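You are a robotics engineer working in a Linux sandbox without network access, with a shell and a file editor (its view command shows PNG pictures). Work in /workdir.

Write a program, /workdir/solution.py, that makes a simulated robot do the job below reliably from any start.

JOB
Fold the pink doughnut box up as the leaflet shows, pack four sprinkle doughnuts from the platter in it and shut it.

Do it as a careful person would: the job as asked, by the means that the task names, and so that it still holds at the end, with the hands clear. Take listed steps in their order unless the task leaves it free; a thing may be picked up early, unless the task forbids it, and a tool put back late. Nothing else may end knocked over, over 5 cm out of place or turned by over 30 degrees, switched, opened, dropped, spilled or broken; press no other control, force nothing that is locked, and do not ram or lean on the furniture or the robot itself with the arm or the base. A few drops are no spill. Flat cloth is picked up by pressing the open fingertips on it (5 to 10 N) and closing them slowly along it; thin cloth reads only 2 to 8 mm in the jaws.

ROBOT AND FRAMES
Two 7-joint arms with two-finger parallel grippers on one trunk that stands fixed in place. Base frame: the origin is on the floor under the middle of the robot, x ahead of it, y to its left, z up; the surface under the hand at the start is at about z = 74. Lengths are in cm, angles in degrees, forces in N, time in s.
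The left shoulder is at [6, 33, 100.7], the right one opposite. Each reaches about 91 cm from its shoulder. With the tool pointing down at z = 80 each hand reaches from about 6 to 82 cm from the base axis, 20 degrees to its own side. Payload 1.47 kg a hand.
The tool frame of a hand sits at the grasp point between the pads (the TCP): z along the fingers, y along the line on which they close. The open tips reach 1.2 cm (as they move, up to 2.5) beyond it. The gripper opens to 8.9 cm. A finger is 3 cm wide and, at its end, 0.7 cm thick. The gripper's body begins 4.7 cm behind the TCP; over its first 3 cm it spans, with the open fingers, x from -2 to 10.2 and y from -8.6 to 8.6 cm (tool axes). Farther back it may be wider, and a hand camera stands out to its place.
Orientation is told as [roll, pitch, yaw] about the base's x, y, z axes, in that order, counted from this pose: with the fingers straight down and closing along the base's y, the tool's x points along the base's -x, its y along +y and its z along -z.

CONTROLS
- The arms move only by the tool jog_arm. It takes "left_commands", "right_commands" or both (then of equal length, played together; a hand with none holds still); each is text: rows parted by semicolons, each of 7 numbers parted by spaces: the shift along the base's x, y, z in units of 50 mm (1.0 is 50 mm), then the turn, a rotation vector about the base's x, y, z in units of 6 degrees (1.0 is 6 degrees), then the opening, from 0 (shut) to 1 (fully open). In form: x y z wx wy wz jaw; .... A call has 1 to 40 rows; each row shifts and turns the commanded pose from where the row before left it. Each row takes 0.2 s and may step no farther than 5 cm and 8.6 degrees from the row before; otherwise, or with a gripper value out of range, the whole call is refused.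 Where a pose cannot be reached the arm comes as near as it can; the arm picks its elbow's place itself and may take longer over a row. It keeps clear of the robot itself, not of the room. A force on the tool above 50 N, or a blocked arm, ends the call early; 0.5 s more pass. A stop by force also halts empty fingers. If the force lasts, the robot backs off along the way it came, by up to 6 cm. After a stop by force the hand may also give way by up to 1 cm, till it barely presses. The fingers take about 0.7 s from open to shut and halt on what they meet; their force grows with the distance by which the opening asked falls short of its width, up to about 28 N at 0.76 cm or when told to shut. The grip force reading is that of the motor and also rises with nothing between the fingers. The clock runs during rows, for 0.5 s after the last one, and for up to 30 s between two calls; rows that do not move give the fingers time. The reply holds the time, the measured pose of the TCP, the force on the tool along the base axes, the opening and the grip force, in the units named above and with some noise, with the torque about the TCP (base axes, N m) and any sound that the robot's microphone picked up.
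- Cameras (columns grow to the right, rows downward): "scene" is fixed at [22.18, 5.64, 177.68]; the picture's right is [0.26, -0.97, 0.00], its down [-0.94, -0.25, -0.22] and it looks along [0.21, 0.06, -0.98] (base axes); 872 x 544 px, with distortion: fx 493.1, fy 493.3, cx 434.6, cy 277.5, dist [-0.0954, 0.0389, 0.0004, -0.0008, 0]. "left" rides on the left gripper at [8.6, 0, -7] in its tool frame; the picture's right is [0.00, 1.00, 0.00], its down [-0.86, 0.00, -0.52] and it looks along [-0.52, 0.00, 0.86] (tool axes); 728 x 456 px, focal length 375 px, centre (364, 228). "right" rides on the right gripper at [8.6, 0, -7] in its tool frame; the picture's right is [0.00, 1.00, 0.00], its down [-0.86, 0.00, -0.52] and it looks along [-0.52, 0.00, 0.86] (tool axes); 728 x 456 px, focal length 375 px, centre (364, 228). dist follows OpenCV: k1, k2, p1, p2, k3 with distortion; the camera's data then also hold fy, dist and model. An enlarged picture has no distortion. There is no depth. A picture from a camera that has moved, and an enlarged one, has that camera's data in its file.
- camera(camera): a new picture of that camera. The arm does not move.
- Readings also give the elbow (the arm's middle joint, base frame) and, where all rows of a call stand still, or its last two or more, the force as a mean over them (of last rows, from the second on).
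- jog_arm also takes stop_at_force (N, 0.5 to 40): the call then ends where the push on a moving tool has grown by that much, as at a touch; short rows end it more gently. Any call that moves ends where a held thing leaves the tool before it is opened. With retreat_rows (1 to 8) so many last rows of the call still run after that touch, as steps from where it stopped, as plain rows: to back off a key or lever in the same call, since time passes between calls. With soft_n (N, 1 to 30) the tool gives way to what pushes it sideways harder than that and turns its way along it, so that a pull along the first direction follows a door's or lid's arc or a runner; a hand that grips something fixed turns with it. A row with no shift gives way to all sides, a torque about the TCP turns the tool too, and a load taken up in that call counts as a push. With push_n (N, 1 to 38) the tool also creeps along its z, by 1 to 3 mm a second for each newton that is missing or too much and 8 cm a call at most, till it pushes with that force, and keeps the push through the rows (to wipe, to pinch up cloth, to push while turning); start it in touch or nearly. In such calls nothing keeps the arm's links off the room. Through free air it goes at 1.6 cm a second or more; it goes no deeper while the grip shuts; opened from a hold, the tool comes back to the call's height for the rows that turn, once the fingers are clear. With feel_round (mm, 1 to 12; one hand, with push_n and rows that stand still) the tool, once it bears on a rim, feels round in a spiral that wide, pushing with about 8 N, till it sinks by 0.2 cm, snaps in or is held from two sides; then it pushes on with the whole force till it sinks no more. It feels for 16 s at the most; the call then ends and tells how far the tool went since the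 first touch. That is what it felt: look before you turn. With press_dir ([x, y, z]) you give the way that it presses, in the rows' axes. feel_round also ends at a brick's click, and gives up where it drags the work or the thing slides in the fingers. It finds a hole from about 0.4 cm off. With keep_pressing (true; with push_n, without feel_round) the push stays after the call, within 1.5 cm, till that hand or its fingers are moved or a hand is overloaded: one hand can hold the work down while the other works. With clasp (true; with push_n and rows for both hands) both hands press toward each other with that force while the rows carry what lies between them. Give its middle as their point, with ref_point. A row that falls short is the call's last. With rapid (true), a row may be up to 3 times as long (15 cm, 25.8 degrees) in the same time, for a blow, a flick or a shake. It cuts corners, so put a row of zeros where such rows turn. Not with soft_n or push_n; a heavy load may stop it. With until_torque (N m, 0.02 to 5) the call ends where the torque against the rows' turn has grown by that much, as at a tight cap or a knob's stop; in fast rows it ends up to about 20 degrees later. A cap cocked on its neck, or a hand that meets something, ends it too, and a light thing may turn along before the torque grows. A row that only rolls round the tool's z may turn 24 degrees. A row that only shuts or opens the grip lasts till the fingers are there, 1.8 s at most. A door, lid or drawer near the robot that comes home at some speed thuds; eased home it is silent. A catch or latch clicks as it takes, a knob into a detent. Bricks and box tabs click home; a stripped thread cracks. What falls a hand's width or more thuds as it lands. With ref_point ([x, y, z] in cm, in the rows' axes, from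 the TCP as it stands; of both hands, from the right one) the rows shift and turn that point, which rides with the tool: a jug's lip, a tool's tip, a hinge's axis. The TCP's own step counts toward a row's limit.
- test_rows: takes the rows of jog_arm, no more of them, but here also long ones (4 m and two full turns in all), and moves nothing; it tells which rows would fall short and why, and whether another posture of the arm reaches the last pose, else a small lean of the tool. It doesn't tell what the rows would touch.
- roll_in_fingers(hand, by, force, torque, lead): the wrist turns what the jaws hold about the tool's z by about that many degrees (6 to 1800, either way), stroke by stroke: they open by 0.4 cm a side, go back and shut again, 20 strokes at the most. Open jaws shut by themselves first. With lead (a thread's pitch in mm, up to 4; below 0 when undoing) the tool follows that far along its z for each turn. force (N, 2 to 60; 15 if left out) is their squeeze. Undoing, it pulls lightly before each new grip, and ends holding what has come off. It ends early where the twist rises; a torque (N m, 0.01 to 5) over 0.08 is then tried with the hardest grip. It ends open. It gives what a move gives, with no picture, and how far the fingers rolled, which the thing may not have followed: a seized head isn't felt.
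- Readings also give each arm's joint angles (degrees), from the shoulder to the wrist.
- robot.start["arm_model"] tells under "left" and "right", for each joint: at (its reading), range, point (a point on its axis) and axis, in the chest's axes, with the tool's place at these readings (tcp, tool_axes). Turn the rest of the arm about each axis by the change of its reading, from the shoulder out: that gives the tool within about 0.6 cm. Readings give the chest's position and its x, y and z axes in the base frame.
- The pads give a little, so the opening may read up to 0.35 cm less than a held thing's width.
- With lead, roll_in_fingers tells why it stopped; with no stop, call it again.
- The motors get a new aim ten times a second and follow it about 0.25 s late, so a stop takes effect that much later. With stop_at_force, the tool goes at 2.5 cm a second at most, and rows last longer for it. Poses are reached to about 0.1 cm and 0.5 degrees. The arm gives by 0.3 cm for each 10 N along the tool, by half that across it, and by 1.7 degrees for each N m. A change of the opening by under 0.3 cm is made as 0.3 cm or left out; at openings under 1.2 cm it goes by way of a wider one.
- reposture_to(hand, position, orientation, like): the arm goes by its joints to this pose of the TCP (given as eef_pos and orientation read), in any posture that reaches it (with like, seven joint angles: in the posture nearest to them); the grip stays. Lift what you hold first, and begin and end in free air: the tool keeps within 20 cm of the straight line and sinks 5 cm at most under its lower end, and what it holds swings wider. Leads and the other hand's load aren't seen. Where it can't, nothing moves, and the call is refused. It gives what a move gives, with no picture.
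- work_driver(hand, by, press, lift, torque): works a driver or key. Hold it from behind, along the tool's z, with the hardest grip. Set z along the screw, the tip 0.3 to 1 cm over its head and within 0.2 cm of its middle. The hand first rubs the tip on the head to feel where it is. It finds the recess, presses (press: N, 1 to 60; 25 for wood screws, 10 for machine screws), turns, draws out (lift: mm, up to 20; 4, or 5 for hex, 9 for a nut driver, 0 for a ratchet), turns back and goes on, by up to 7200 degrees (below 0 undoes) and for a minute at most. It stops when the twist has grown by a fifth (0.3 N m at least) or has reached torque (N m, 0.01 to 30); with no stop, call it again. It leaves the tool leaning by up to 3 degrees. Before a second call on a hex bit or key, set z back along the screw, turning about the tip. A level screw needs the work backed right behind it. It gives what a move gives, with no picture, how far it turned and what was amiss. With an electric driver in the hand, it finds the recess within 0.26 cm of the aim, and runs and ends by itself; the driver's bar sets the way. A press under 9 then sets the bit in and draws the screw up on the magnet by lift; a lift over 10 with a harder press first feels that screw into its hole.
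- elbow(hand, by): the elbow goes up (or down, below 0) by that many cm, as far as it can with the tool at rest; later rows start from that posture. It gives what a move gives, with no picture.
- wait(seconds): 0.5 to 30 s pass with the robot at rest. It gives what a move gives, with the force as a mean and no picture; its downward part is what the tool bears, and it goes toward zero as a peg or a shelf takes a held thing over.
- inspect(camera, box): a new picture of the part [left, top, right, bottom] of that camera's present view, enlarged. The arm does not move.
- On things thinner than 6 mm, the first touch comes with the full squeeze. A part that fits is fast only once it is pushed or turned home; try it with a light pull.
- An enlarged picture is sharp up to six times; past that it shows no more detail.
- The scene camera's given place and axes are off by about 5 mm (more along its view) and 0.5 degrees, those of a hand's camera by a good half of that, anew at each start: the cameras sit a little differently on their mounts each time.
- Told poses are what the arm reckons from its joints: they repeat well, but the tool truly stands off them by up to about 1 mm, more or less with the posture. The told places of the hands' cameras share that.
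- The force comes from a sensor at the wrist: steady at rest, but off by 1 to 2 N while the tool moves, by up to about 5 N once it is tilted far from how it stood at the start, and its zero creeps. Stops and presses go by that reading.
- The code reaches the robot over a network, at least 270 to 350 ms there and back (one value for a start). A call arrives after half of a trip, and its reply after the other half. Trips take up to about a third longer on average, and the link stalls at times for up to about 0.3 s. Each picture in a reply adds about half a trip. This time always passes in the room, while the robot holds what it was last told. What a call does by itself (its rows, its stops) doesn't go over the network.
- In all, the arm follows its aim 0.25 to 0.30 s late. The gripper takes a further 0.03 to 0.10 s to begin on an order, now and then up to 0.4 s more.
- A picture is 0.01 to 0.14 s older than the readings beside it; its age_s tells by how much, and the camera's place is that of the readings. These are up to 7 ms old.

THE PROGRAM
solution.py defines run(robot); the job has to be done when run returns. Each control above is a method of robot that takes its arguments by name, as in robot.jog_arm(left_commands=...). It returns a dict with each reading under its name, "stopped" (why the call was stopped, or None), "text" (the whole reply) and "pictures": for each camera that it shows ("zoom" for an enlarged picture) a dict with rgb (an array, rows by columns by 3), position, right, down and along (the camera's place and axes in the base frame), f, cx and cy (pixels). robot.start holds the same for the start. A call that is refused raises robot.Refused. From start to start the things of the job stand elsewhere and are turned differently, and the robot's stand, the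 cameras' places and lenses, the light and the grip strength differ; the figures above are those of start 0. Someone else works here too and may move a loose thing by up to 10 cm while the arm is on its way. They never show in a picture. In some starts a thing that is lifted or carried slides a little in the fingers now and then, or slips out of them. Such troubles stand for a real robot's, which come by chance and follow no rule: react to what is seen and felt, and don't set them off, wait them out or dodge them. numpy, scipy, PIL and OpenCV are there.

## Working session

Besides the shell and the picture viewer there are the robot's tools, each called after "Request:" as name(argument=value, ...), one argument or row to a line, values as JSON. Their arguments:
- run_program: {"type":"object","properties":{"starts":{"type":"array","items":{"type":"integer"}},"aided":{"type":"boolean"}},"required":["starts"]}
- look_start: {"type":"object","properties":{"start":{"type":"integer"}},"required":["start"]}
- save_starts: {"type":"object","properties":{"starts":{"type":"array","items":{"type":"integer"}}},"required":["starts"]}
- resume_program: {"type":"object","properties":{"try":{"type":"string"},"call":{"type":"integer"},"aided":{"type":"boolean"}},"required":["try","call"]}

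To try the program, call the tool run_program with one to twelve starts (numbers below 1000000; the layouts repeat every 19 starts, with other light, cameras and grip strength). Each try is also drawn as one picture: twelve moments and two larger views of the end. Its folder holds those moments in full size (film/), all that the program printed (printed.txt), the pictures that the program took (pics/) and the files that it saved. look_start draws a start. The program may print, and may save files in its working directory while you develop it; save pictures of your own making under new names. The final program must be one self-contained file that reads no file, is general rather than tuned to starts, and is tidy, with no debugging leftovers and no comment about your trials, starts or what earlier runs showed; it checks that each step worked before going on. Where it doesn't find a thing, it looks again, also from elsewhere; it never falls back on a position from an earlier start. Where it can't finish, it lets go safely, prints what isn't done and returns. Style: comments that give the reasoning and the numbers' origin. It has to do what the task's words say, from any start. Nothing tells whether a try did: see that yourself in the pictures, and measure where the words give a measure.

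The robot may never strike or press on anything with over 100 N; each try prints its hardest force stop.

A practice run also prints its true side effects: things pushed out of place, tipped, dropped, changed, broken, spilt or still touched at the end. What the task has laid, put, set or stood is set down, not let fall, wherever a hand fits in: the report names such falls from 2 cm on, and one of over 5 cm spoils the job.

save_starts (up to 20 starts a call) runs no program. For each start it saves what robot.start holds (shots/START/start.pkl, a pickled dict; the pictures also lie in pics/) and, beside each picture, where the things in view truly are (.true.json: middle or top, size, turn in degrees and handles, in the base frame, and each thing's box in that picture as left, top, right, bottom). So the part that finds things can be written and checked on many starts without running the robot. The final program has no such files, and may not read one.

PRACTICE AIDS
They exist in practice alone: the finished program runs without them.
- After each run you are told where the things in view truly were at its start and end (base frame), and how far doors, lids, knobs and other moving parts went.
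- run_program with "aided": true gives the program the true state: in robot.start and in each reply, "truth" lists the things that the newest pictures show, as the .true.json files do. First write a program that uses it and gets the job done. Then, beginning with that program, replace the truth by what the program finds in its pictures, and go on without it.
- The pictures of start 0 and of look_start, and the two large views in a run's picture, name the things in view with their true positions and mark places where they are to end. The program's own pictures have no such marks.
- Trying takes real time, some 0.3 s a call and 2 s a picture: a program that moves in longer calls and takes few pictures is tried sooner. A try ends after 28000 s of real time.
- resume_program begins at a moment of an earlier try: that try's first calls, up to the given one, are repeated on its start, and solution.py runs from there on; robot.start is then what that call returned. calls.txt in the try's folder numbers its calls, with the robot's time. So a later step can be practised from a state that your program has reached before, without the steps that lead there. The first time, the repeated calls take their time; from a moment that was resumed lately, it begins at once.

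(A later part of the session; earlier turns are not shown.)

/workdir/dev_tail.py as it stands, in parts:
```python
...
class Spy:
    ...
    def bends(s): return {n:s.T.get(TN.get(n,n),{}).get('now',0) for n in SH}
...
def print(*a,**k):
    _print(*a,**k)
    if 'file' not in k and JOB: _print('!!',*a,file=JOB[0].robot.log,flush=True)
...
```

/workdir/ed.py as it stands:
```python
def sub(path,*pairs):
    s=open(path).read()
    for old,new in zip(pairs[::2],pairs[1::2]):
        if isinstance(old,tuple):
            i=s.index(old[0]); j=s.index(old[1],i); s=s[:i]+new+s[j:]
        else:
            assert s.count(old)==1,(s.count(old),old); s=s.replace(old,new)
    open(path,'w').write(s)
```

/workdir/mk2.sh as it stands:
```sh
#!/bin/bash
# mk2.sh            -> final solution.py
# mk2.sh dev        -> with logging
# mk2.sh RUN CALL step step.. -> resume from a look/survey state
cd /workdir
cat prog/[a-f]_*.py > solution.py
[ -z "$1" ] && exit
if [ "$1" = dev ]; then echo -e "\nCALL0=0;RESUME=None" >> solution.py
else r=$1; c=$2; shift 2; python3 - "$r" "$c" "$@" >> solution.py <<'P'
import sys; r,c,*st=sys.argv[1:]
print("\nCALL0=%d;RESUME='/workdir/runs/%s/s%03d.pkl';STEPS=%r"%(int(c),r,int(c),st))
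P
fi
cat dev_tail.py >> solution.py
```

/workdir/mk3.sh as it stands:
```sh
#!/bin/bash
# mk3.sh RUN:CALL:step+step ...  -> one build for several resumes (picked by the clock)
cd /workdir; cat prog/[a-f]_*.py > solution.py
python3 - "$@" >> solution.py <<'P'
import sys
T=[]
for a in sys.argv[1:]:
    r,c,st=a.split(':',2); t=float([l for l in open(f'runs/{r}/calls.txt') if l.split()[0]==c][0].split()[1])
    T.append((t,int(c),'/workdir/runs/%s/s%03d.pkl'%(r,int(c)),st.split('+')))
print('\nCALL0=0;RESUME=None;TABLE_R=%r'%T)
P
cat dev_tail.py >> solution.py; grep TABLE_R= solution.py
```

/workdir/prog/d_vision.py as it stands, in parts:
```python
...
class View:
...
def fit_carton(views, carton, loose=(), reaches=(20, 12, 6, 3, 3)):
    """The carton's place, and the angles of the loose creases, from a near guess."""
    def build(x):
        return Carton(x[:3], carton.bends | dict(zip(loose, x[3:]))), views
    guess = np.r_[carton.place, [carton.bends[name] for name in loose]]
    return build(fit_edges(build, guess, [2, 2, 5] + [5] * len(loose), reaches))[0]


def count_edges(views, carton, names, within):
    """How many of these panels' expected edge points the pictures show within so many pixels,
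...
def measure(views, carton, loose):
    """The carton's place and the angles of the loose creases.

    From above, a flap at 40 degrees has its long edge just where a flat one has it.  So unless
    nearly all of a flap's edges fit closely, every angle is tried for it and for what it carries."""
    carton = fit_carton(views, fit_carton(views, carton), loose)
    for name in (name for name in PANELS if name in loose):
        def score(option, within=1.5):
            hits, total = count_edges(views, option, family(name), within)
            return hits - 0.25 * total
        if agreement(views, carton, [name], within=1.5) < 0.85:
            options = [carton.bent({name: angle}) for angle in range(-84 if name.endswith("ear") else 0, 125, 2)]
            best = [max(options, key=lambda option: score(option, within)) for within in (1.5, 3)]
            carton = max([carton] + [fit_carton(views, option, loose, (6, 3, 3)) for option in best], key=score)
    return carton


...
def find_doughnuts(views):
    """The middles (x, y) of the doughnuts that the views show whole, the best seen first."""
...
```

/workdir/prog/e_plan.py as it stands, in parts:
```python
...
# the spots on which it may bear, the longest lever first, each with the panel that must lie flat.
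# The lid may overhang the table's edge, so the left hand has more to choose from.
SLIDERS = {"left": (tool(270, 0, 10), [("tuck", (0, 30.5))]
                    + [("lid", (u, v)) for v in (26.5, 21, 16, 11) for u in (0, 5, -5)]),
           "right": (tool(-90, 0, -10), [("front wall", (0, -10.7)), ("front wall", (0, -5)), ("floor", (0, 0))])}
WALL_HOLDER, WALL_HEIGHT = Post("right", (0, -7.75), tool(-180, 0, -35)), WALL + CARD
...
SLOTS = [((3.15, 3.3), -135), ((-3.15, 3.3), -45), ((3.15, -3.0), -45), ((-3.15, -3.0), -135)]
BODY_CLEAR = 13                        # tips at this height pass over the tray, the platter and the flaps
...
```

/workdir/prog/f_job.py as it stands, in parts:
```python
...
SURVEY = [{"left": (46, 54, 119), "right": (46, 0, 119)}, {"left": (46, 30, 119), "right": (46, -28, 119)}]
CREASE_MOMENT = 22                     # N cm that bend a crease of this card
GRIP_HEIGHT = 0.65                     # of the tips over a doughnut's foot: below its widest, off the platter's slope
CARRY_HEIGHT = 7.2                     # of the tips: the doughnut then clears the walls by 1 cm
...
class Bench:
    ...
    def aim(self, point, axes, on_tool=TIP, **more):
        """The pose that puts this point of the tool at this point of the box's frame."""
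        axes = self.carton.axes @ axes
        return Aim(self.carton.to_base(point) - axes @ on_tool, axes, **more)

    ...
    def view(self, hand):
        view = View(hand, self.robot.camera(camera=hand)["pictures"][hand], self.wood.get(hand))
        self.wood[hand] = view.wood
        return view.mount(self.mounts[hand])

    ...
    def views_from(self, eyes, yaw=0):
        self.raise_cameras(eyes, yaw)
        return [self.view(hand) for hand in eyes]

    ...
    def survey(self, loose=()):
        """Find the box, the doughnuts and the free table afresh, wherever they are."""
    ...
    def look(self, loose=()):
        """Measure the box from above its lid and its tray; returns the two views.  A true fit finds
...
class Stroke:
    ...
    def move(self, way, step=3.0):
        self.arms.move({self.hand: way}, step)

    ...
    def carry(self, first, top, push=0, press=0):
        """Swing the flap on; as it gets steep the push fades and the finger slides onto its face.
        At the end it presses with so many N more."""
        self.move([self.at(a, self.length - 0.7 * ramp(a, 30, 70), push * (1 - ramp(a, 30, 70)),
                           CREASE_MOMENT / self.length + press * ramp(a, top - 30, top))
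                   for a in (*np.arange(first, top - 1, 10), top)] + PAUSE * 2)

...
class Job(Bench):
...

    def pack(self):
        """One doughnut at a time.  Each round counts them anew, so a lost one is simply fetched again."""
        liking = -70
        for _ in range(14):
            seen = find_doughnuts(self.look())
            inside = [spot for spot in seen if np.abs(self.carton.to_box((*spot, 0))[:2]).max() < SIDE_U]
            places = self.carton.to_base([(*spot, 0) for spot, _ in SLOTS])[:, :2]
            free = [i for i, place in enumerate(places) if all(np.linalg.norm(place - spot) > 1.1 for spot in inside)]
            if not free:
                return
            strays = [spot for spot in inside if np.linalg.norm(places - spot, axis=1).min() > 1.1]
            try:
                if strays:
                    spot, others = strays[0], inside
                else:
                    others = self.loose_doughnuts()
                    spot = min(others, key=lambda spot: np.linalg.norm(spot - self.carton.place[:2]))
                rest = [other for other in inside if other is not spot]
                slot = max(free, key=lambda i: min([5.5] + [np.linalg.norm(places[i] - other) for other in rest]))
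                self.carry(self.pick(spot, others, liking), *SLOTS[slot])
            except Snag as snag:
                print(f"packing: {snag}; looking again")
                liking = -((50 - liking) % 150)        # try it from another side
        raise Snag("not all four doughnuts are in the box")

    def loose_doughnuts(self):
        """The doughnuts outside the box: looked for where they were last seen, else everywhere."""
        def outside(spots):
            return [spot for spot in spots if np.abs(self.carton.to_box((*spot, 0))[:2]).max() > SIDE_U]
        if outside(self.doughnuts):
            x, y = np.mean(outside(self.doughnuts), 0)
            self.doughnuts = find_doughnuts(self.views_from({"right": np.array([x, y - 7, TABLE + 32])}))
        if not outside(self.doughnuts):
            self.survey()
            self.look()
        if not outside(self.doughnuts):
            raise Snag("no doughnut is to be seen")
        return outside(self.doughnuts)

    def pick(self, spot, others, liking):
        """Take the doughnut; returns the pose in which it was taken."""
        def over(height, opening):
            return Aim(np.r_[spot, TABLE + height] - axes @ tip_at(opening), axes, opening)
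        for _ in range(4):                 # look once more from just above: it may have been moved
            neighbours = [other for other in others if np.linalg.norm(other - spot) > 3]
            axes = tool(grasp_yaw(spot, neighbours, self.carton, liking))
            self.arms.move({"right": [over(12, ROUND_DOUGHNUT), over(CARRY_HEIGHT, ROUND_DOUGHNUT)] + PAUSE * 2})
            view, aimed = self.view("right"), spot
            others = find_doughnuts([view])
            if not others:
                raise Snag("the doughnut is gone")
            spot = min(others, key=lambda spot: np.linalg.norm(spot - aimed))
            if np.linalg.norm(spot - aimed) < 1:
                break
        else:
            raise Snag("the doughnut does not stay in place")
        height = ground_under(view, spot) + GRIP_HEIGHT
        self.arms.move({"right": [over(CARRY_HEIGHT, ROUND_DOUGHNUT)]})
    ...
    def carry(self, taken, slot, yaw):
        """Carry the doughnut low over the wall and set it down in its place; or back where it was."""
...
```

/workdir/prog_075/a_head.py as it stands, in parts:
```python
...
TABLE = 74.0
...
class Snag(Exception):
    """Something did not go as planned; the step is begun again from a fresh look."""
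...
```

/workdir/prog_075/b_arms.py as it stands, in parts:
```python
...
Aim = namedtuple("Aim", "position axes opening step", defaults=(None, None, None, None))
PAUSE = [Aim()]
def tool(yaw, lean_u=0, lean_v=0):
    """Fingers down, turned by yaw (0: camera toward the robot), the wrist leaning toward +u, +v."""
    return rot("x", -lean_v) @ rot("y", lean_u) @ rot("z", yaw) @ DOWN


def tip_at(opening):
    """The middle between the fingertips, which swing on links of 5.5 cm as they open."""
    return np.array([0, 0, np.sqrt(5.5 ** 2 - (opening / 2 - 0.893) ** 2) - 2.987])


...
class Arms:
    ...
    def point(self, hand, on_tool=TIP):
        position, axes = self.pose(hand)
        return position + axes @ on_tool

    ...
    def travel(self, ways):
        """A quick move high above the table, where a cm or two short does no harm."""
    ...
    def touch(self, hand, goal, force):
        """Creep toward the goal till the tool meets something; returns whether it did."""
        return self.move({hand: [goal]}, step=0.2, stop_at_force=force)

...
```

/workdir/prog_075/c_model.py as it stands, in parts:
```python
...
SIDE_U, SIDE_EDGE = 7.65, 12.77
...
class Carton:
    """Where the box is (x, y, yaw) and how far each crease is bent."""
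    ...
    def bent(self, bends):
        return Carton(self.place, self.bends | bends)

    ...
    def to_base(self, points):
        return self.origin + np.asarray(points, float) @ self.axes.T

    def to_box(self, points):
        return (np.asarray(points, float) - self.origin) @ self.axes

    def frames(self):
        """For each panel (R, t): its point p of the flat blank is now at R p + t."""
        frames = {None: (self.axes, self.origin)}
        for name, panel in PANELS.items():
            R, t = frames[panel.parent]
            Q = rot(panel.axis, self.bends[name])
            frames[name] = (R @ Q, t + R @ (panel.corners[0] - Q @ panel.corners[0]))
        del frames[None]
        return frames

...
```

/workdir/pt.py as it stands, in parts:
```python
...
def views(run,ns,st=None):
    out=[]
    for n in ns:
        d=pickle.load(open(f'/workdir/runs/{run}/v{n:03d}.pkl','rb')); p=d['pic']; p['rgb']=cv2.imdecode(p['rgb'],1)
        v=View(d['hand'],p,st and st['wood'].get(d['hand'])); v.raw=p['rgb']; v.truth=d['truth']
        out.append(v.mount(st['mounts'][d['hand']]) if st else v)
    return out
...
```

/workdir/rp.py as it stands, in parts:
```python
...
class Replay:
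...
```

```bash
cd /workdir && ls runs | tail -40; ls runs/078_start4 | head -30; sed -n '/^ *45[0-9]/p' runs/078_start4/log.txt | cut -c1-260 | head -30
```

```text
070_start51
070_start53
070_start6
071_start22
072_start22
073_start22
074_start22
075_start100
075_start101
075_start102
075_start103
075_start104
075_start105
075_start110
075_start95
075_start96
075_start97
075_start98
075_start99
076_start1007
076_start106
076_start107
076_start108
076_start109
076_start111
076_start112
076_start113
076_start20011
076_start345678
076_start777777
076_start912345
077_start20011
078_start0
078_start1
078_start13
078_start2
078_start4
078_start5
078_start7
078_start9
calls.txt
film
film.png
log.txt
pics
printed.txt
s009.pkl
s023.pkl
s044.pkl
s066.pkl
s087.pkl
s104.pkl
s121.pkl
s146.pkl
s160.pkl
s163.pkl
s177.pkl
s191.pkl
s208.pkl
s248.pkl
s255.pkl
s270.pkl
s274.pkl
s300.pkl
s315.pkl
s318.pkl
s338.pkl
s358.pkl
s378.pkl
s405.pkl
450 stand_lid<stand<fold_back l[ 0.2 6 17.9] F[1 2 0] w0.0 (rF[ 1 -1 10]) LID10 box(51.9, 10.9, -7.0, 4) 
451 stand<fold_back<run l[ 0.1 35.4 1.5] F[1 1 0] w0.0 (rF[2 2 9]) NBE88 box(51.8, 10.9, -6.0, 1) 
452 rise<part<look l[ 0.3 35.1 24.1] F[ 1 2 -0] w0.0 r[-0.4 -6.9 12.9] F[ 1 -0 -0] w0.0 FW89 box(51.8, 10.8, -6.0, 0) 
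453 travel<part<look r[-0.4 -8 12.9] F[ 1 -0 -0] w0.0  
454 travel<raise_cameras<views_from l[ 0.1 22.2 23.5] F[1 2 0] w0.0 r[-0.1 -6.2 15.5] F[ 1 -0 -0] w0.0  
455 view<views_from<look  
456 view<views_from<look  
457 travel<part<look r[ 0.1 -8 15.4] F[ 1 -0 -0] w0.0  
458 travel<raise_cameras<views_from l[ 0.1 22.2 23.5] F[ 1 2 -0] w0.0 r[-0.1 -6.3 15.4] F[ 0 -0 -0] w0.0  
459 view<views_from<look  
```

```bash
cd /workdir && cat ev.py | head -50; grep '^== 4[2-9]' runs/078_start4/log.txt | cut -c1-200; ls runs/078_start4/s4*.pkl
```

```text
exec(open('/workdir/rp.py').read())
import re,time
SH={'near side':'NS','far side':'FS','near front ear':'NFE','far front ear':'FFE','near back ear':'NBE','far back ear':'FBE','near wing':'NW','far wing':'FWi','tuck':'TU','front wall':'FW','wall top':'WT','inner wall':'IW','back wall':'BW','lid':'LID'}
LONG={v:k for k,v in SH.items()}
def cases(runs):
    for run in runs:
        for l in open(f'/workdir/runs/{run}/log.txt'):
            m=re.match(r'== (\d+) look',l)
            if m:
                n=int(m[1]); st=raw(run,n)
                tr={LONG[a]:float(c) for a,b,c in re.findall(r'([A-Za-z]+) (-?\d+)/(-?\d+)',l)}
                yield run,n,st,tr
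RUNS=[r.split('/')[-1] for r in sorted(glob.glob('/workdir/runs/070_*'))]
== 44 look [56.3 18.1  2. ] err[ 0.   0.1 -0. ]  ag0.92
== 421 survey [52.1 11.3 -6.3] err[ 0.   0.1 -0.3]  edge40.5 dn4
== 424 look [52.1 11.3 -6.4] err[-0.   0.1 -0.4] BW 1/-0 LID -2/-0 TU 68/67 ag0.93
== 441 look [52.  11.  -6.4] err[0.1 0.  0.6] BW 16/-1 LID -2/-0 TU 67/67 ag0.93
== 456 look [51.8 10.9 -6.4] err[-0.   0.1 -0.4] BW 34/15 LID -2/10 TU 125/67 ag0.95
== 460 look [51.8 10.9 -6.5] err[ 0.   0.1 -0.5]  ag0.93
== 480 look [51.8 10.9 -6.4] err[ 0.   0.1 -0.4]  ag0.95
runs/078_start4/s405.pkl
runs/078_start4/s421.pkl
runs/078_start4/s424.pkl
runs/078_start4/s441.pkl
runs/078_start4/s456.pkl
runs/078_start4/s460.pkl
runs/078_start4/s480.pkl
```

```bash
cd /workdir && ./mk2.sh && cat > /tmp/t7.py <<'E'
exec(open('/workdir/ev.py').read())
run,n='078_start4',456
st=raw(run,n); c=Carton(st['place'],st['bends']); vs=views(run,[n-1,n],st)
for a in (55,60,64,67,70,75,90,110,120,125):
    o=c.bent({'tuck':a}); print(a,count_edges(vs,o,['tuck'],1.5),count_edges(vs,o,['tuck'],3))
R=Replay('076_start20011'); st=raw('076_start20011',255); cams=[int(l.split()[0]) for l in open(f'/workdir/runs/076_start20011/calls.txt') if l.split()[-1]=='camera']
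i=cams.index(274)-1; vs=[R.view(i),R.view(i+1)]; c=fit_carton(vs,Carton(st['place'],st['bends']))
for a in (0,2,36,38,40):
    o=fit_carton(vs,c.bent({'near wing':a}),['near wing'],(6,3,3)); print(a,o.bends['near wing'],count_edges(vs,o,['near wing'],1.5))
E
python3 /tmp/t7.py
```

```text
55 (np.int64(0), np.int64(25)) (np.int64(0), np.int64(25))
60 (np.int64(0), np.int64(23)) (np.int64(0), np.int64(23))
64 (np.int64(0), np.int64(20)) (np.int64(0), np.int64(20))
67 (np.int64(11), np.int64(14)) (np.int64(12), np.int64(14))
70 (np.int64(0), np.int64(19)) (np.int64(1), np.int64(19))
75 (np.int64(12), np.int64(49)) (np.int64(13), np.int64(49))
90 (np.int64(13), np.int64(49)) (np.int64(13), np.int64(49))
110 (np.int64(14), np.int64(58)) (np.int64(14), np.int64(58))
120 (np.int64(14), np.int64(58)) (np.int64(14), np.int64(58))
125 (np.int64(14), np.int64(14)) (np.int64(14), np.int64(14))
0 3.5807961112659257 (np.int64(28), np.int64(35))
2 3.6955813365876176 (np.int64(28), np.int64(35))
36 38.29950193346801 (np.int64(37), np.int64(37))
38 38.38281628854099 (np.int64(37), np.int64(37))
40 38.45591183556807 (np.int64(37), np.int64(37))
```

```bash
cd /workdir && cp -r prog prog_078 && python3 - <<'E'
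from ed import sub
sub('prog/d_vision.py','''            carton = max([carton] + [fit_carton(views, option, loose, (6, 3, 3)) for option in best], key=score)
''','''            rival = max((fit_carton(views, option, loose, (6, 3, 3)) for option in best), key=score)
            if score(rival) > score(carton) + 4:       # four points, 2 cm of an edge, may fit by chance
                carton = rival
''')
sub('prog/e_plan.py','''# The lid may overhang the table's edge, so the left hand has more to choose from.
''','''# The lid may overhang the table's edge, so the left hand has more to choose from.  On the floor the
# tip, which leans on one corner, stands in the middle between the doughnuts.
''','''("front wall", (0, -5)), ("floor", (0, 0))])}''','''("front wall", (0, -5)), ("floor", (0, -1.2))])}''')
sub('prog/c_model.py','''    def frames(self):''','''    def holds(self, spot):
        """Whether this spot (x, y) lies on the box's floor."""
        return np.abs(self.to_box((*spot, 0))[:2]).max() < SIDE_U

    def frames(self):''')
sub('prog/f_job.py',('    def pack(self):','    def pick(self'),'''    def pack(self):
        """One doughnut at a time.  Each round counts them anew, so a lost one is simply fetched again."""
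        liking, nudges = -70, 0
        for _ in range(16):
            inside = [spot for spot in find_doughnuts(self.look()) if self.carton.holds(spot)]
            places = self.carton.to_base([(*spot, 0) for spot, _ in SLOTS])[:, :2]
            gaps = np.linalg.norm(places[:, None] - np.reshape(inside, (1, -1, 2)), axis=2)     # place by doughnut
            room = gaps.min(1, initial=np.inf)
            free, strays = np.flatnonzero(room > 1.1), np.flatnonzero(gaps.min(0) > 1.1)
            try:
                if len(free) and len(strays) and nudges < 5:
                    nudges += 1
                    slot, stray = min(((i, k) for i in free for k in strays), key=gaps.__getitem__)
                    self.nudge(inside[stray], *SLOTS[slot])
                elif len(inside) < len(SLOTS):
                    slot = max(free, key=lambda i: min(room[i], 5.5))
                    self.carry(self.pick(self.loose_doughnuts(), liking), *SLOTS[slot])
                else:
                    return
            except Snag as snag:
                print(f"packing: {snag}; looking again")
                liking = -((50 - liking) % 150)        # try it from another side
        raise Snag("not all four doughnuts are in the box")

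    def nudge(self, spot, slot, yaw):
        """A doughnut astray in the box may leave the open fingers no room: one fingertip, lightly on
        its top, draws it into its place."""
        start = self.carton.to_box((*spot, 0))[:2]
        self.arms.travel({"right": [self.aim((*start, height), tool(yaw)) for height in (BODY_CLEAR, CARRY_HEIGHT)]})
        if not self.arms.touch("right", self.aim((*start, 1.2), tool(yaw)), 2):
            raise Snag("the doughnut is not to be felt")
        top = self.arms.point("right")[2] - TABLE
        self.arms.move({"right": [self.aim((*slot, top), tool(yaw))] + PAUSE * 2
                        + [self.aim((*slot, CARRY_HEIGHT), tool(yaw))]}, step=0.5)

    def outside(self, spots):
        return [spot for spot in spots if not self.carton.holds(spot)]

    def loose_doughnuts(self):
        """The doughnuts outside the box: looked for where they were last seen, else everywhere."""
        if self.outside(self.doughnuts):
            x, y = np.mean(self.outside(self.doughnuts), 0)
            self.doughnuts = find_doughnuts(self.views_from({"right": np.array([x, y - 7, TABLE + 32])}))
        if not self.outside(self.doughnuts):
            self.survey()
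            self.look()
        if not self.outside(self.doughnuts):
            raise Snag("no doughnut is to be seen")
        return self.outside(self.doughnuts)

''','''    def pick(self, spot, others, liking):
        """Take the doughnut; returns the pose in which it was taken."""
        def over(height, opening):
            return Aim(np.r_[spot, TABLE + height] - axes @ tip_at(opening), axes, opening)
''','''    def pick(self, others, liking):
        """Take the one of these doughnuts that lies nearest the box; returns the pose in which it was taken."""
        def over(height, opening):
            return Aim(np.r_[spot, TABLE + height] - axes @ tip_at(opening), axes, opening)
        spot = min(others, key=lambda spot: np.linalg.norm(spot - self.carton.place[:2]))
''','''            others = find_doughnuts([view])
''','''            others = self.outside(find_doughnuts([view]))
''')
E
./mk2.sh; (python3 /tmp/t6.py 0 > /tmp/t6a.txt 2>&1; python3 /tmp/t6.py 1 > /tmp/t6b.txt 2>&1) & sleep 20; cat /workdir/pt.py | head -20; cd /workdir; grep -n '^== 46\|^46[0-9]\|^!!' runs/078_start2/log.txt | cut -c1-170 | tail -22
```

```text
import glob,pickle,json,sys
src=''.join(open(f).read() for f in sorted(glob.glob('/workdir/prog/[a-f]_*.py')))
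exec(src)
np.set_printoptions(suppress=True,precision=1,linewidth=200)
def state(run,n):
    st=pickle.load(open(f'/workdir/runs/{run}/s{n:03d}.pkl','rb'))
    room=Room.__new__(Room); room.edge,room.distance=st['room']
    return Carton(st['place'],st['bends']),room
def views(run,ns,st=None):
    out=[]
    for n in ns:
        d=pickle.load(open(f'/workdir/runs/{run}/v{n:03d}.pkl','rb')); p=d['pic']; p['rgb']=cv2.imdecode(p['rgb'],1)
        v=View(d['hand'],p,st and st['wood'].get(d['hand'])); v.raw=p['rgb']; v.truth=d['truth']
        out.append(v.mount(st['mounts'][d['hand']]) if st else v)
    return out
def raw(run,n): return pickle.load(open(f'/workdir/runs/{run}/s{n:03d}.pkl','rb'))
318:!! the tuck: the box is not where it was; looking again
458:!! SHOVE pack 409 [-5.7 -2.7 -7.3] {'FW': 89, 'WT': 90, 'IW': 90, 'BW': 35, 'TU': 66, 'FS': 89, 'FBE': 87, 'FFE': 87, 'FWi': 92, 'NS': 89, 'NBE': 88, 'NFE': 88, 'NW':
512:460 view<views_from<survey  
513:== 460 survey [42.5 14.4  6.3] err[-0.   0.1  0.3]  edge20.5 dn3
514:461 travel<raise_cameras<views_from l[-0 22.5 23.5] F[-0 0 0] w0.0 r[-0 -6.4 15.4] F[-0 0 -0] w0.0  
515:462 view<views_from<look  
516:463 view<views_from<look  
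517:== 463 look [42.5 14.4  6.3] err[0.  0.1 0.3]  ag0.67
518:464 pick<pack<run r[4.9 4 7.1] F[-0 0 -1] w5.8  
519:465 view<pick<pack  
520:466 pick<pack<run r[5 3.8 7.1] F[-1 0 -1] w5.8  
521:467 lower<pick<pack r[5 3.9 5.3] F[-1 -1 1] w5.8  stopped in row 7 (right hand): the force on the tool changed by as much as was asked; the commanded pose now l
522:!! packing: something is in the way of the fingers; looking again
523:468 rise<part<look r[ 5  3.8 13.2] F[-0 -0 -1] w5.8  
524:469 travel<part<look r[ 5 -8 13.2] F[-0 0 -0] w5.8  
558:!! packing: the doughnut does not stay in place; looking again
573:!! packing: the doughnut does not stay in place; looking again
604:!! packing: something is in the way of the fingers; looking again
637:!! packing: something is in the way of the fingers; looking again
676:!! packing: no doughnut is to be seen; looking again
677:!! Stopped, as not all four doughnuts are in the box.  Not done: packing the doughnuts, shutting the lid
680:!! calls 607 real 1809 {'NS': 90, 'FS': 90, 'NFE': 90, 'FFE': 90, 'NBE': 87, 'FBE': 87, 'NW': 92, 'FWi': 92, 'TU': 65, 'FW': 89, 'WT': 89, 'IW': 90, 'BW': 30, 'LID': 
```

```bash
cd /workdir && ./mk3.sh 078_start2:463:pack+shut && awk 'length>120' prog/*.py
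```

```text
CALL0=0;RESUME=None;TABLE_R=[(1147.2, 463, '/workdir/runs/078_start2/s463.pkl', ['pack', 'shut'])]
```

Request:
resume_program(
  try="078_start2",
  call=463,
  aided=true,
)

```text
start 2: the program ran to its end; ended at 1491 s after 205 calls; force stops 0; side effects: none; picture: runs/079_start2/film.png
truly, at the start (base frame, cm): pink doughnut box middle [36.8, 15.8, 74.1], turned -30.0 degrees; sprinkle doughnut middle [46.7, -21.6, 75.7], turned -104.0 degrees; pink doughnut box inside top [36.9, 16.0, 74.3], turned -30.0 degrees; sprinkle doughnut middle [52.3, -26.9, 75.7], turned 116.0 degrees; sprinkle doughnut middle [41.3, -27.1, 75.7], turned -174.0 degrees; sprinkle doughnut middle [46.7, -32.6, 75.7], turned 46.0 degrees; platter middle [46.7, -27.0, 74.9], turned 46.0 degrees; pink doughnut box front wall middle [31.4, 6.6, 74.2], turned to -0.0 degrees (shut 90.0, open 0.0); pink doughnut box right side middle [45.7, 10.7, 74.1], turned to -0.0 degrees (shut 90.0, open 0.0); pink doughnut box right front ear middle [40.2, 1.4, 74.2], turned to -0.0 degrees (shut 90.0, open 0.0); pink doughnut box wall top middle [30.0, 4.1, 74.2], turned to -0.0 degrees (shut 90.0, open 0.0); pink doughnut box inner wall middle [28.5, 1.6, 74.2], turned to -0.0 degrees (shut 90.0, open 0.0); pink doughnut box left side middle [28.0, 21.0, 74.1], turned to -0.0 degrees (shut 90.0, open 0.0); pink doughnut box back wall middle [42.3, 25.1, 74.1], turned to 0.0 degrees (shut 90.0, open 0.0); pink doughnut box left front ear middle [22.6, 11.7, 74.2], turned to 0.0 degrees (shut 90.0, open 0.0); pink doughnut box right back ear middle [51.0, 19.9, 74.1], turned to 0.0 degrees (shut 90.0, open 0.0)
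truly, at the end (base frame, cm): pink doughnut box middle [42.5, 14.3, 74.1], turned 6.0 degrees; sprinkle doughnut middle [47.0, 18.7, 75.5]; pink doughnut box inside top [42.5, 14.5, 74.3], turned 6.0 degrees; sprinkle doughnut middle [38.5, 16.9, 75.5]; sprinkle doughnut middle [45.9, 11.9, 75.5]; pink doughnut box wall top middle [43.3, 6.5, 79.3], turned to 89.0 degrees (shut 90.0, open 0.0); pink doughnut box lid flap middle [39.7, 39.8, 86.6], turned to 64.8 degrees (shut 90.0, open 0.0); pink doughnut box inner wall middle [43.3, 6.9, 76.7], turned to 90.2 degrees (shut 90.0, open 0.0); pink doughnut box front wall middle [43.4, 6.2, 76.7], turned to 89.4 degrees (shut 90.0, open 0.0); pink doughnut box right side middle [50.1, 15.2, 76.7], turned to 90.0 degrees (shut 90.0, open 0.0); pink doughnut box left side middle [34.9, 13.5, 76.7], turned to 89.9 degrees (shut 90.0, open 0.0); pink doughnut box right lid wing middle [47.6, 33.5, 82.5], turned to 91.8 degrees (shut 90.0, open 0.0); pink doughnut box left lid wing middle [33.4, 31.9, 82.5], turned to 92.0 degrees (shut 90.0, open 0.0); pink doughnut box lid middle [40.4, 33.4, 80.6], turned to 0.2 degrees (shut 90.0, open 0.0); pink doughnut box right back ear middle [46.4, 22.8, 76.7], turned to 87.0 degrees (shut 90.0, open 0.0); pink doughnut box left back ear middle [36.9, 21.7, 76.7], turned to 87.1 degrees (shut 90.0, open 0.0)
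truly, parts that move: pink doughnut box front wall turns from 90 (shut) to 0 (open) degrees: -0 at the start, -0 to 90.5 on the way, 89.4 at the end; pink doughnut box right side turns from 90 (shut) to 0 (open) degrees: -0 at the start, -0 to 161.4 on the way, 90 at the end; pink doughnut box right front ear turns from 90 (shut) to 0 (open) degrees: -0 at the start, -78.9 to 90.3 on the way, 89.6 at the end; pink doughnut box wall top turns from 90 (shut) to 0 (open) degrees: -0 at the start, -0 to 97.9 on the way, 89 at the end; pink doughnut box inner wall turns from 90 (shut) to 0 (open) degrees: -0 at the start, -0 to 108.8 on the way, 90.2 at the end; pink doughnut box left side turns from 90 (shut) to 0 (open) degrees: -0 at the start, -0 to 161.1 on the way, 89.9 at the end; pink doughnut box back wall turns from 90 (shut) to 0 (open) degrees: 0 at the start, -0.2 to 34.6 on the way, 30.2 at the end; pink doughnut box left front ear turns from 90 (shut) to 0 (open) degrees: 0 at the start, -78.4 to 90.3 on the way, 89.6 at the end
packing: no doughnut is to be seen; looking again
packing: no doughnut is to be seen; looking again
packing: no doughnut is to be seen; looking again
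packing: no doughnut is to be seen; looking again
packing: no doughnut is to be seen; looking again
packing: no doughnut is to be seen; looking again
packing: no doughnut is to be seen; looking again
packing: no doughnut is to be seen; looking again
packing: no doughnut is to be seen; looking again
packing: no doughnut is to be seen; looking again
packing: no doughnut is to be seen; looking again
Traceback (most recent call last):
  File "solution.py", line 1659, in run
    for step in STEPS: eval('j.'+step+('' if '(' in step else '()'))
                       ~~~~^^^^^^^^^^^^^^^^^^^^^^^^^^^^^^^^^^^^^^^^^
  File "<string>", line 1, in <module>
  File "solution.py", line 1394, in pack
    raise Snag("not all four doughnuts are in the box")
<run_path>.Snag: not all four doughnuts are in the box

calls 668 real 399 {'NS': 90, 'FS': 90, 'NFE': 90, 'FFE': 90, 'NBE': 87, 'FBE': 87, 'NW': 92, 'FWi': 92, 'TU': 65, 'FW': 89, 'WT': 89, 'IW': 90, 'BW': 30, 'LID': 0}
```

```bash
cd /workdir && head -60 runs/079_start2/log.txt | cut -c1-190; ls runs/079_start2/pics | head -20
```

```text
464 travel<part<look r[-0.1 -8 15.5] F[-0 0 -1] w0.0 NS90 FS90 NFE90 FFE90 NW92 FWi92 TU65 FW89 WT89 IW90 box(42.5, 14.3, 6.0, 0) 
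465 travel<raise_cameras<views_from l[ 0 22.5 23.5] F[-0 0 0] w0.0 r[-0 -6.6 15.5] F[-0 0 -0] w0.0  
466 view<views_from<look  
467 view<views_from<look  
== 467 look [42.5 14.4  6.3] err[0.  0.1 0.3]  ag0.68
468 travel<nudge<pack r[5 3.9 7.1] F[-1 0 -0] w0.0 NBE87 FBE87 BW30 
469 touch<nudge<pack r[5 4 2.5] F[-0 0 1] w0.0  stopped in row 26 (right hand): the force on the tool changed by as much as was asked; the commanded pose now 
470 nudge<pack<<module> r[3.2 3.2 7.1] F[-1 0 -0] w0.0  
471 rise<part<look r[ 3.1 3.1 12.9] F[-1 -0 -0] w0.0  
472 travel<part<look r[ 3.1 -8 12.8] F[-0 0 -0] w0.0  
473 travel<raise_cameras<views_from l[ 0.1 22.5 23.5] F[-0 0 0] w0.0 r[-0 -6.6 15.4] F[-0 0 -1] w0.0  
474 view<views_from<look  
475 view<views_from<look  
== 475 look [42.5 14.4  6.3] err[-0.   0.1  0.3]  ag0.69
476 travel<nudge<pack r[5 3.7 7.1] F[-1 0 -1] w0.0  
477 touch<nudge<pack r[5 3.7 2.4] F[-0 0 2] w0.0  stopped in row 26 (right hand): the force on the tool changed by as much as was asked; the commanded pose now 
478 nudge<pack<<module> r[3.1 3.3 7.2] F[-0 0 -0] w0.0  
479 rise<part<look r[ 3.1 3.2 13 ] F[ 0 0 -0] w0.0  
480 travel<part<look r[ 3.1 -8 12.9] F[-0 -0 -0] w0.0  
481 travel<raise_cameras<views_from l[ 0 22.5 23.5] F[-0 0 0] w0.0 r[-0 -6.6 15.4] F[-0 0 -1] w0.0  
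482 view<views_from<look  
483 view<views_from<look  
== 483 look [42.5 14.4  6.3] err[-0.   0.1  0.3]  ag0.66
484 travel<nudge<pack r[5 3.8 7.1] F[-0 0 -0] w0.0  
485 touch<nudge<pack r[5 3.8 2.4] F[-0 0 1] w0.0  stopped in row 27 (right hand): the force on the tool changed by as much as was asked; the commanded pose now 
486 nudge<pack<<module> r[3.2 3.2 7.2] F[-0 0 -0] w0.0  
487 rise<part<look r[ 3.2 3.2 12.9] F[-0 0 -1] w0.0  
488 travel<part<look r[ 3.2 -8 13 ] F[-0 0 -1] w0.0  
489 travel<raise_cameras<views_from l[ 0 22.5 23.5] F[-0 -0 0] w0.0 r[ 0 -6.6 15.5] F[-0 0 -1] w0.0  
490 view<views_from<look  
491 view<views_from<look  
== 491 look [42.5 14.4  6.2] err[-0.   0.1  0.2]  ag0.68
492 travel<nudge<pack r[5 3.8 7.2] F[-1 0 -0] w0.0  
493 touch<nudge<pack r[5 3.9 2.4] F[-1 -0 1] w0.0  stopped in row 27 (right hand): the force on the tool changed by as much as was asked; the commanded pose now 
494 nudge<pack<<module> r[3.1 3.2 7.1] F[-1 0 -1] w0.0  
495 rise<part<look r[ 3  3.2 12.9] F[-0 -0 -1] w0.0  
496 travel<part<look r[ 3 -8.1 12.9] F[-0 -0 -0] w0.0  
497 travel<raise_cameras<views_from l[ 0 22.5 23.5] F[-0 0 0] w0.0 r[-0.1 -6.5 15.4] F[-0 0 -1] w0.0  
498 view<views_from<look  
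499 view<views_from<look  
== 499 look [42.5 14.4  6.3] err[-0.   0.1  0.3]  ag0.67
500 travel<nudge<pack r[4.9 3.9 7.1] F[-0 0 -0] w0.0  
501 touch<nudge<pack r[4.9 3.9 2.3] F[-0 0 1] w0.0  stopped in row 26 (right hand): the force on the tool changed by as much as was asked; the commanded pose now 
502 nudge<pack<<module> r[3.2 3.3 7.2] F[-1 0 -1] w0.0  
503 rise<part<look r[ 3.1 3.2 13 ] F[-0 0 -1] w0.0  
504 travel<part<look r[ 3.1 -8 13 ] F[-0 0 -0] w0.0  
505 travel<raise_cameras<views_from l[ 0 22.5 23.5] F[-0 0 0] w0.0 r[ 0 -6.5 15.5] F[-0 1 -1] w0.0  
506 view<views_from<look  
507 view<views_from<look  
== 507 look [42.5 14.4  6.4] err[0.  0.1 0.4]  ag0.69
508 travel<part<survey r[-0.1 -8 15.5] F[-0 0 -1] w0.0  
509 travel<raise_cameras<views_from l[ 8.1 41.4 32.5] F[-0 -0 0] w0.0 r[ 1.5 -17.3 32.5] F[-0 0 -1] w0.0  
510 view<views_from<survey  
511 view<views_from<survey  
512 travel<raise_cameras<views_from l[ 5.5 17.6 32.5] F[-0 0 0] w0.0 r[ -1.6 -45.1 32.5] F[-0 1 -1] w0.0  
513 view<views_from<survey  
514 view<views_from<survey  
== 514 survey [42.5 14.4  6.1] err[-0.   0.1  0.1]  edge20.5 dn3
515 travel<part<look l[ 5.4 22 32.5] F[-0 0 0] w0.0  
516 travel<raise_cameras<views_from l[ 0 22.5 23.5] F[-0 0 0] w0.0 r[-0 -6.6 15.4] F[-0 0 -1] w0.0  
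516_right.json
516_right.png
519_left.json
519_left.png
520_right.json
520_right.png
528_left.json
528_left.png
529_right.json
529_right.png
536_left.json
536_left.png
537_right.json
537_right.png
544_left.json
544_left.png
545_right.json
545_right.png
553_left.json
553_left.png
```

View /workdir/runs/079_start2/film.png

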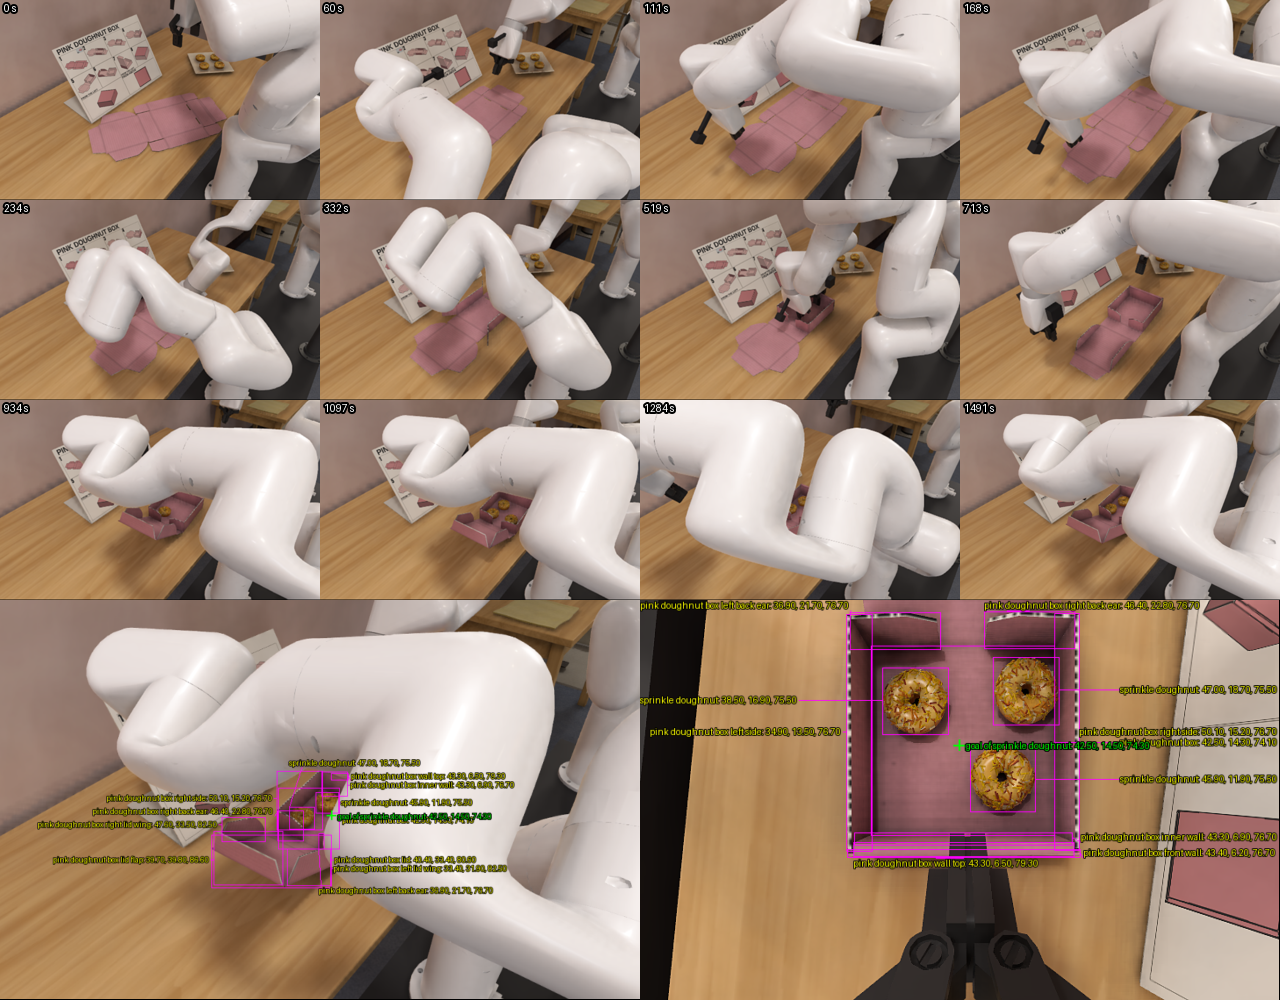

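```bash
cd /workdir && cat /tmp/m.py; python3 /tmp/m.py 079_start2 510 511 513 514; cat /tmp/t6a.txt /tmp/t6b.txt
```

```text
import sys
exec(open('/workdir/pt.py').read())
st=raw('066_start22',318)
ns=[int(a) for a in sys.argv[2:]]
vs=views(sys.argv[1],ns,st)
cr=[v.raw[130:456,190:540] for v in vs]
cr+=[cr[0]*0]*(-len(cr)%3)
im=np.vstack([np.hstack(cr[i:i+3]) for i in range(0,len(cr),3)])
cv2.imwrite('/tmp/m.png',im[...,::-1])
start42:436 measure from {} true {'TU': 87} err {'TU': -25}
start42:436 measure2 from {} true {'TU': 87} err {'TU': -25}
Counter({'measure': 139, 'measure2': 139}) Counter({'measure': 1, 'measure2': 1}) Counter({'measure': 230.19859647750854, 'measure2': 228.9609718322754})
start51:437 measure from {} true {'TU': 87} err {'TU': -24}
start51:437 measure2 from {} true {'TU': 87} err {'TU': -24}
start20011:274 measure from {'NW': 0} true {'NW': 28} err {'NW': -12}
start20011:274 measure2 from {'NW': 0} true {'NW': 28} err {'NW': -12}
Counter({'measure': 159, 'measure2': 159}) Counter({'measure': 2, 'measure2': 2}) Counter({'measure': 265.3490514755249, 'measure2': 262.9794878959656})
```

View /tmp/m.png

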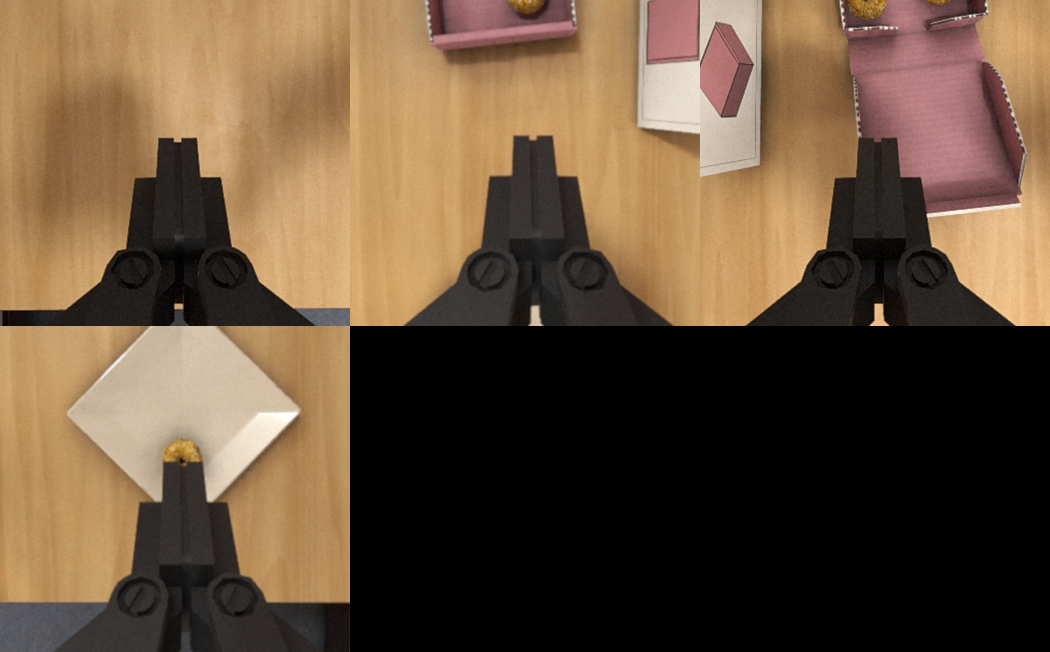

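```bash
cd /workdir && python3 - <<'E'
from ed import sub
sub('prog/f_job.py',('    def loose_doughnuts(self):','    def pick(self'),'''    def loose_doughnuts(self):
        """The doughnuts outside the box: looked for where they were last seen, then from elsewhere.
        The fingers hide what lies beyond the camera, so it goes 7 cm past them."""
        known = self.outside(self.doughnuts)
        for eye in ([np.r_[np.mean(known, 0) - (0, 7), TABLE + 32]] if known else []) + SEARCH:
            self.doughnuts = self.outside(find_doughnuts(self.views_from({"right": eye})))
            if self.doughnuts:
                return self.doughnuts
        self.survey()
        raise Snag("no doughnut is to be seen")

''','''CREASE_MOMENT = 22 ''','''SEARCH = [(46, -44, 119), (40, -12, 119), (52, -28, 119)]      # further places for the right camera
CREASE_MOMENT = 22 ''',
('''        top = self.arms.point("right")[2] - TABLE
''','''    def outside(self'''),'''        top = self.arms.point("right")[2] - TABLE - 0.15
        self.arms.move({"right": [self.aim((*start, top), tool(yaw))] + PAUSE * 3})
        self.arms.move({"right": [self.aim((*slot, top), tool(yaw))] + PAUSE * 2}, step=0.3)
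        self.arms.move({"right": [self.aim((*slot, CARRY_HEIGHT), tool(yaw))]}, step=0.5)

''')
E
./mk3.sh 078_start2:463:pack+shut
```

```text
CALL0=0;RESUME=None;TABLE_R=[(1147.2, 463, '/workdir/runs/078_start2/s463.pkl', ['pack', 'shut'])]
```

Request:
resume_program(
  try="078_start2",
  call=463,
  aided=true,
)

```text
start 2: the program ran to its end; ended at 1387 s after 97 calls; force stops 0; side effects: none; picture: runs/080_start2/film.png
truly, at the start (base frame, cm): pink doughnut box middle [36.8, 15.8, 74.1], turned -30.0 degrees; sprinkle doughnut middle [46.7, -21.6, 75.7], turned -104.0 degrees; pink doughnut box inside top [36.9, 16.0, 74.3], turned -30.0 degrees; sprinkle doughnut middle [52.3, -26.9, 75.7], turned 116.0 degrees; sprinkle doughnut middle [41.3, -27.1, 75.7], turned -174.0 degrees; sprinkle doughnut middle [46.7, -32.6, 75.7], turned 46.0 degrees; platter middle [46.7, -27.0, 74.9], turned 46.0 degrees; pink doughnut box front wall middle [31.4, 6.6, 74.2], turned to -0.0 degrees (shut 90.0, open 0.0); pink doughnut box right side middle [45.7, 10.7, 74.1], turned to -0.0 degrees (shut 90.0, open 0.0); pink doughnut box right front ear middle [40.2, 1.4, 74.2], turned to -0.0 degrees (shut 90.0, open 0.0); pink doughnut box wall top middle [30.0, 4.1, 74.2], turned to -0.0 degrees (shut 90.0, open 0.0); pink doughnut box inner wall middle [28.5, 1.6, 74.2], turned to -0.0 degrees (shut 90.0, open 0.0); pink doughnut box left side middle [28.0, 21.0, 74.1], turned to -0.0 degrees (shut 90.0, open 0.0); pink doughnut box back wall middle [42.3, 25.1, 74.1], turned to 0.0 degrees (shut 90.0, open 0.0); pink doughnut box left front ear middle [22.6, 11.7, 74.2], turned to 0.0 degrees (shut 90.0, open 0.0); pink doughnut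 box right back ear middle [51.0, 19.9, 74.1], turned to 0.0 degrees (shut 90.0, open 0.0)
truly, at the end (base frame, cm): pink doughnut box wall top middle [43.2, 5.3, 79.3], turned to 89.1 degrees (shut 90.0, open 0.0); pink doughnut box lid flap middle [43.1, 6.2, 77.2], turned to 87.4 degrees (shut 90.0, open 0.0); pink doughnut box lid middle [42.3, 13.9, 79.3], turned to 92.3 degrees (shut 90.0, open 0.0); pink doughnut box inner wall middle [43.2, 5.7, 76.7], turned to 90.1 degrees (shut 90.0, open 0.0); pink doughnut box front wall middle [43.2, 5.0, 76.7], turned to 89.4 degrees (shut 90.0, open 0.0); pink doughnut box left lid wing middle [35.2, 12.8, 77.3], turned to 91.9 degrees (shut 90.0, open 0.0); pink doughnut box right lid wing middle [49.6, 14.3, 77.3], turned to 88.0 degrees (shut 90.0, open 0.0); pink doughnut box left side middle [34.8, 12.4, 76.7], turned to 89.9 degrees (shut 90.0, open 0.0); pink doughnut box right side middle [50.0, 14.0, 76.7], turned to 90.0 degrees (shut 90.0, open 0.0); pink doughnut box back wall middle [41.5, 21.4, 76.7], turned to 87.5 degrees (shut 90.0, open 0.0); leaflet middle [69.1, 17.0, 87.3], turned -91.0 degrees; platter middle [46.7, -27.0, 74.9], turned 46.0 degrees
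truly, parts that move: pink doughnut box front wall turns from 90 (shut) to 0 (open) degrees: -0 at the start, -0 to 89.5 on the way, 89.4 at the end; pink doughnut box right side turns from 90 (shut) to 0 (open) degrees: -0 at the start, -0 to 90 on the way, 90 at the end; pink doughnut box right front ear turns from 90 (shut) to 0 (open) degrees: -0 at the start, -0 to 89.6 on the way, 89.6 at the end; pink doughnut box wall top turns from 90 (shut) to 0 (open) degrees: -0 at the start, -0 to 89.1 on the way, 89.1 at the end; pink doughnut box inner wall turns from 90 (shut) to 0 (open) degrees: -0 at the start, -0 to 90.2 on the way, 90.1 at the end; pink doughnut box left side turns from 90 (shut) to 0 (open) degrees: -0 at the start, -0 to 90 on the way, 89.9 at the end; pink doughnut box back wall turns from 90 (shut) to 0 (open) degrees: 0 at the start, 0 to 90.5 on the way, 87.5 at the end; pink doughnut box left front ear turns from 90 (shut) to 0 (open) degrees: 0 at the start, 0 to 89.6 on the way, 89.6 at the end
calls 560 real 336 {'NS': 90, 'FS': 90, 'NFE': 90, 'FFE': 90, 'NBE': 90, 'FBE': 90, 'NW': 92, 'FWi': 88, 'TU': 87, 'FW': 89, 'WT': 89, 'IW': 90, 'BW': 88, 'LID': 92}
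```

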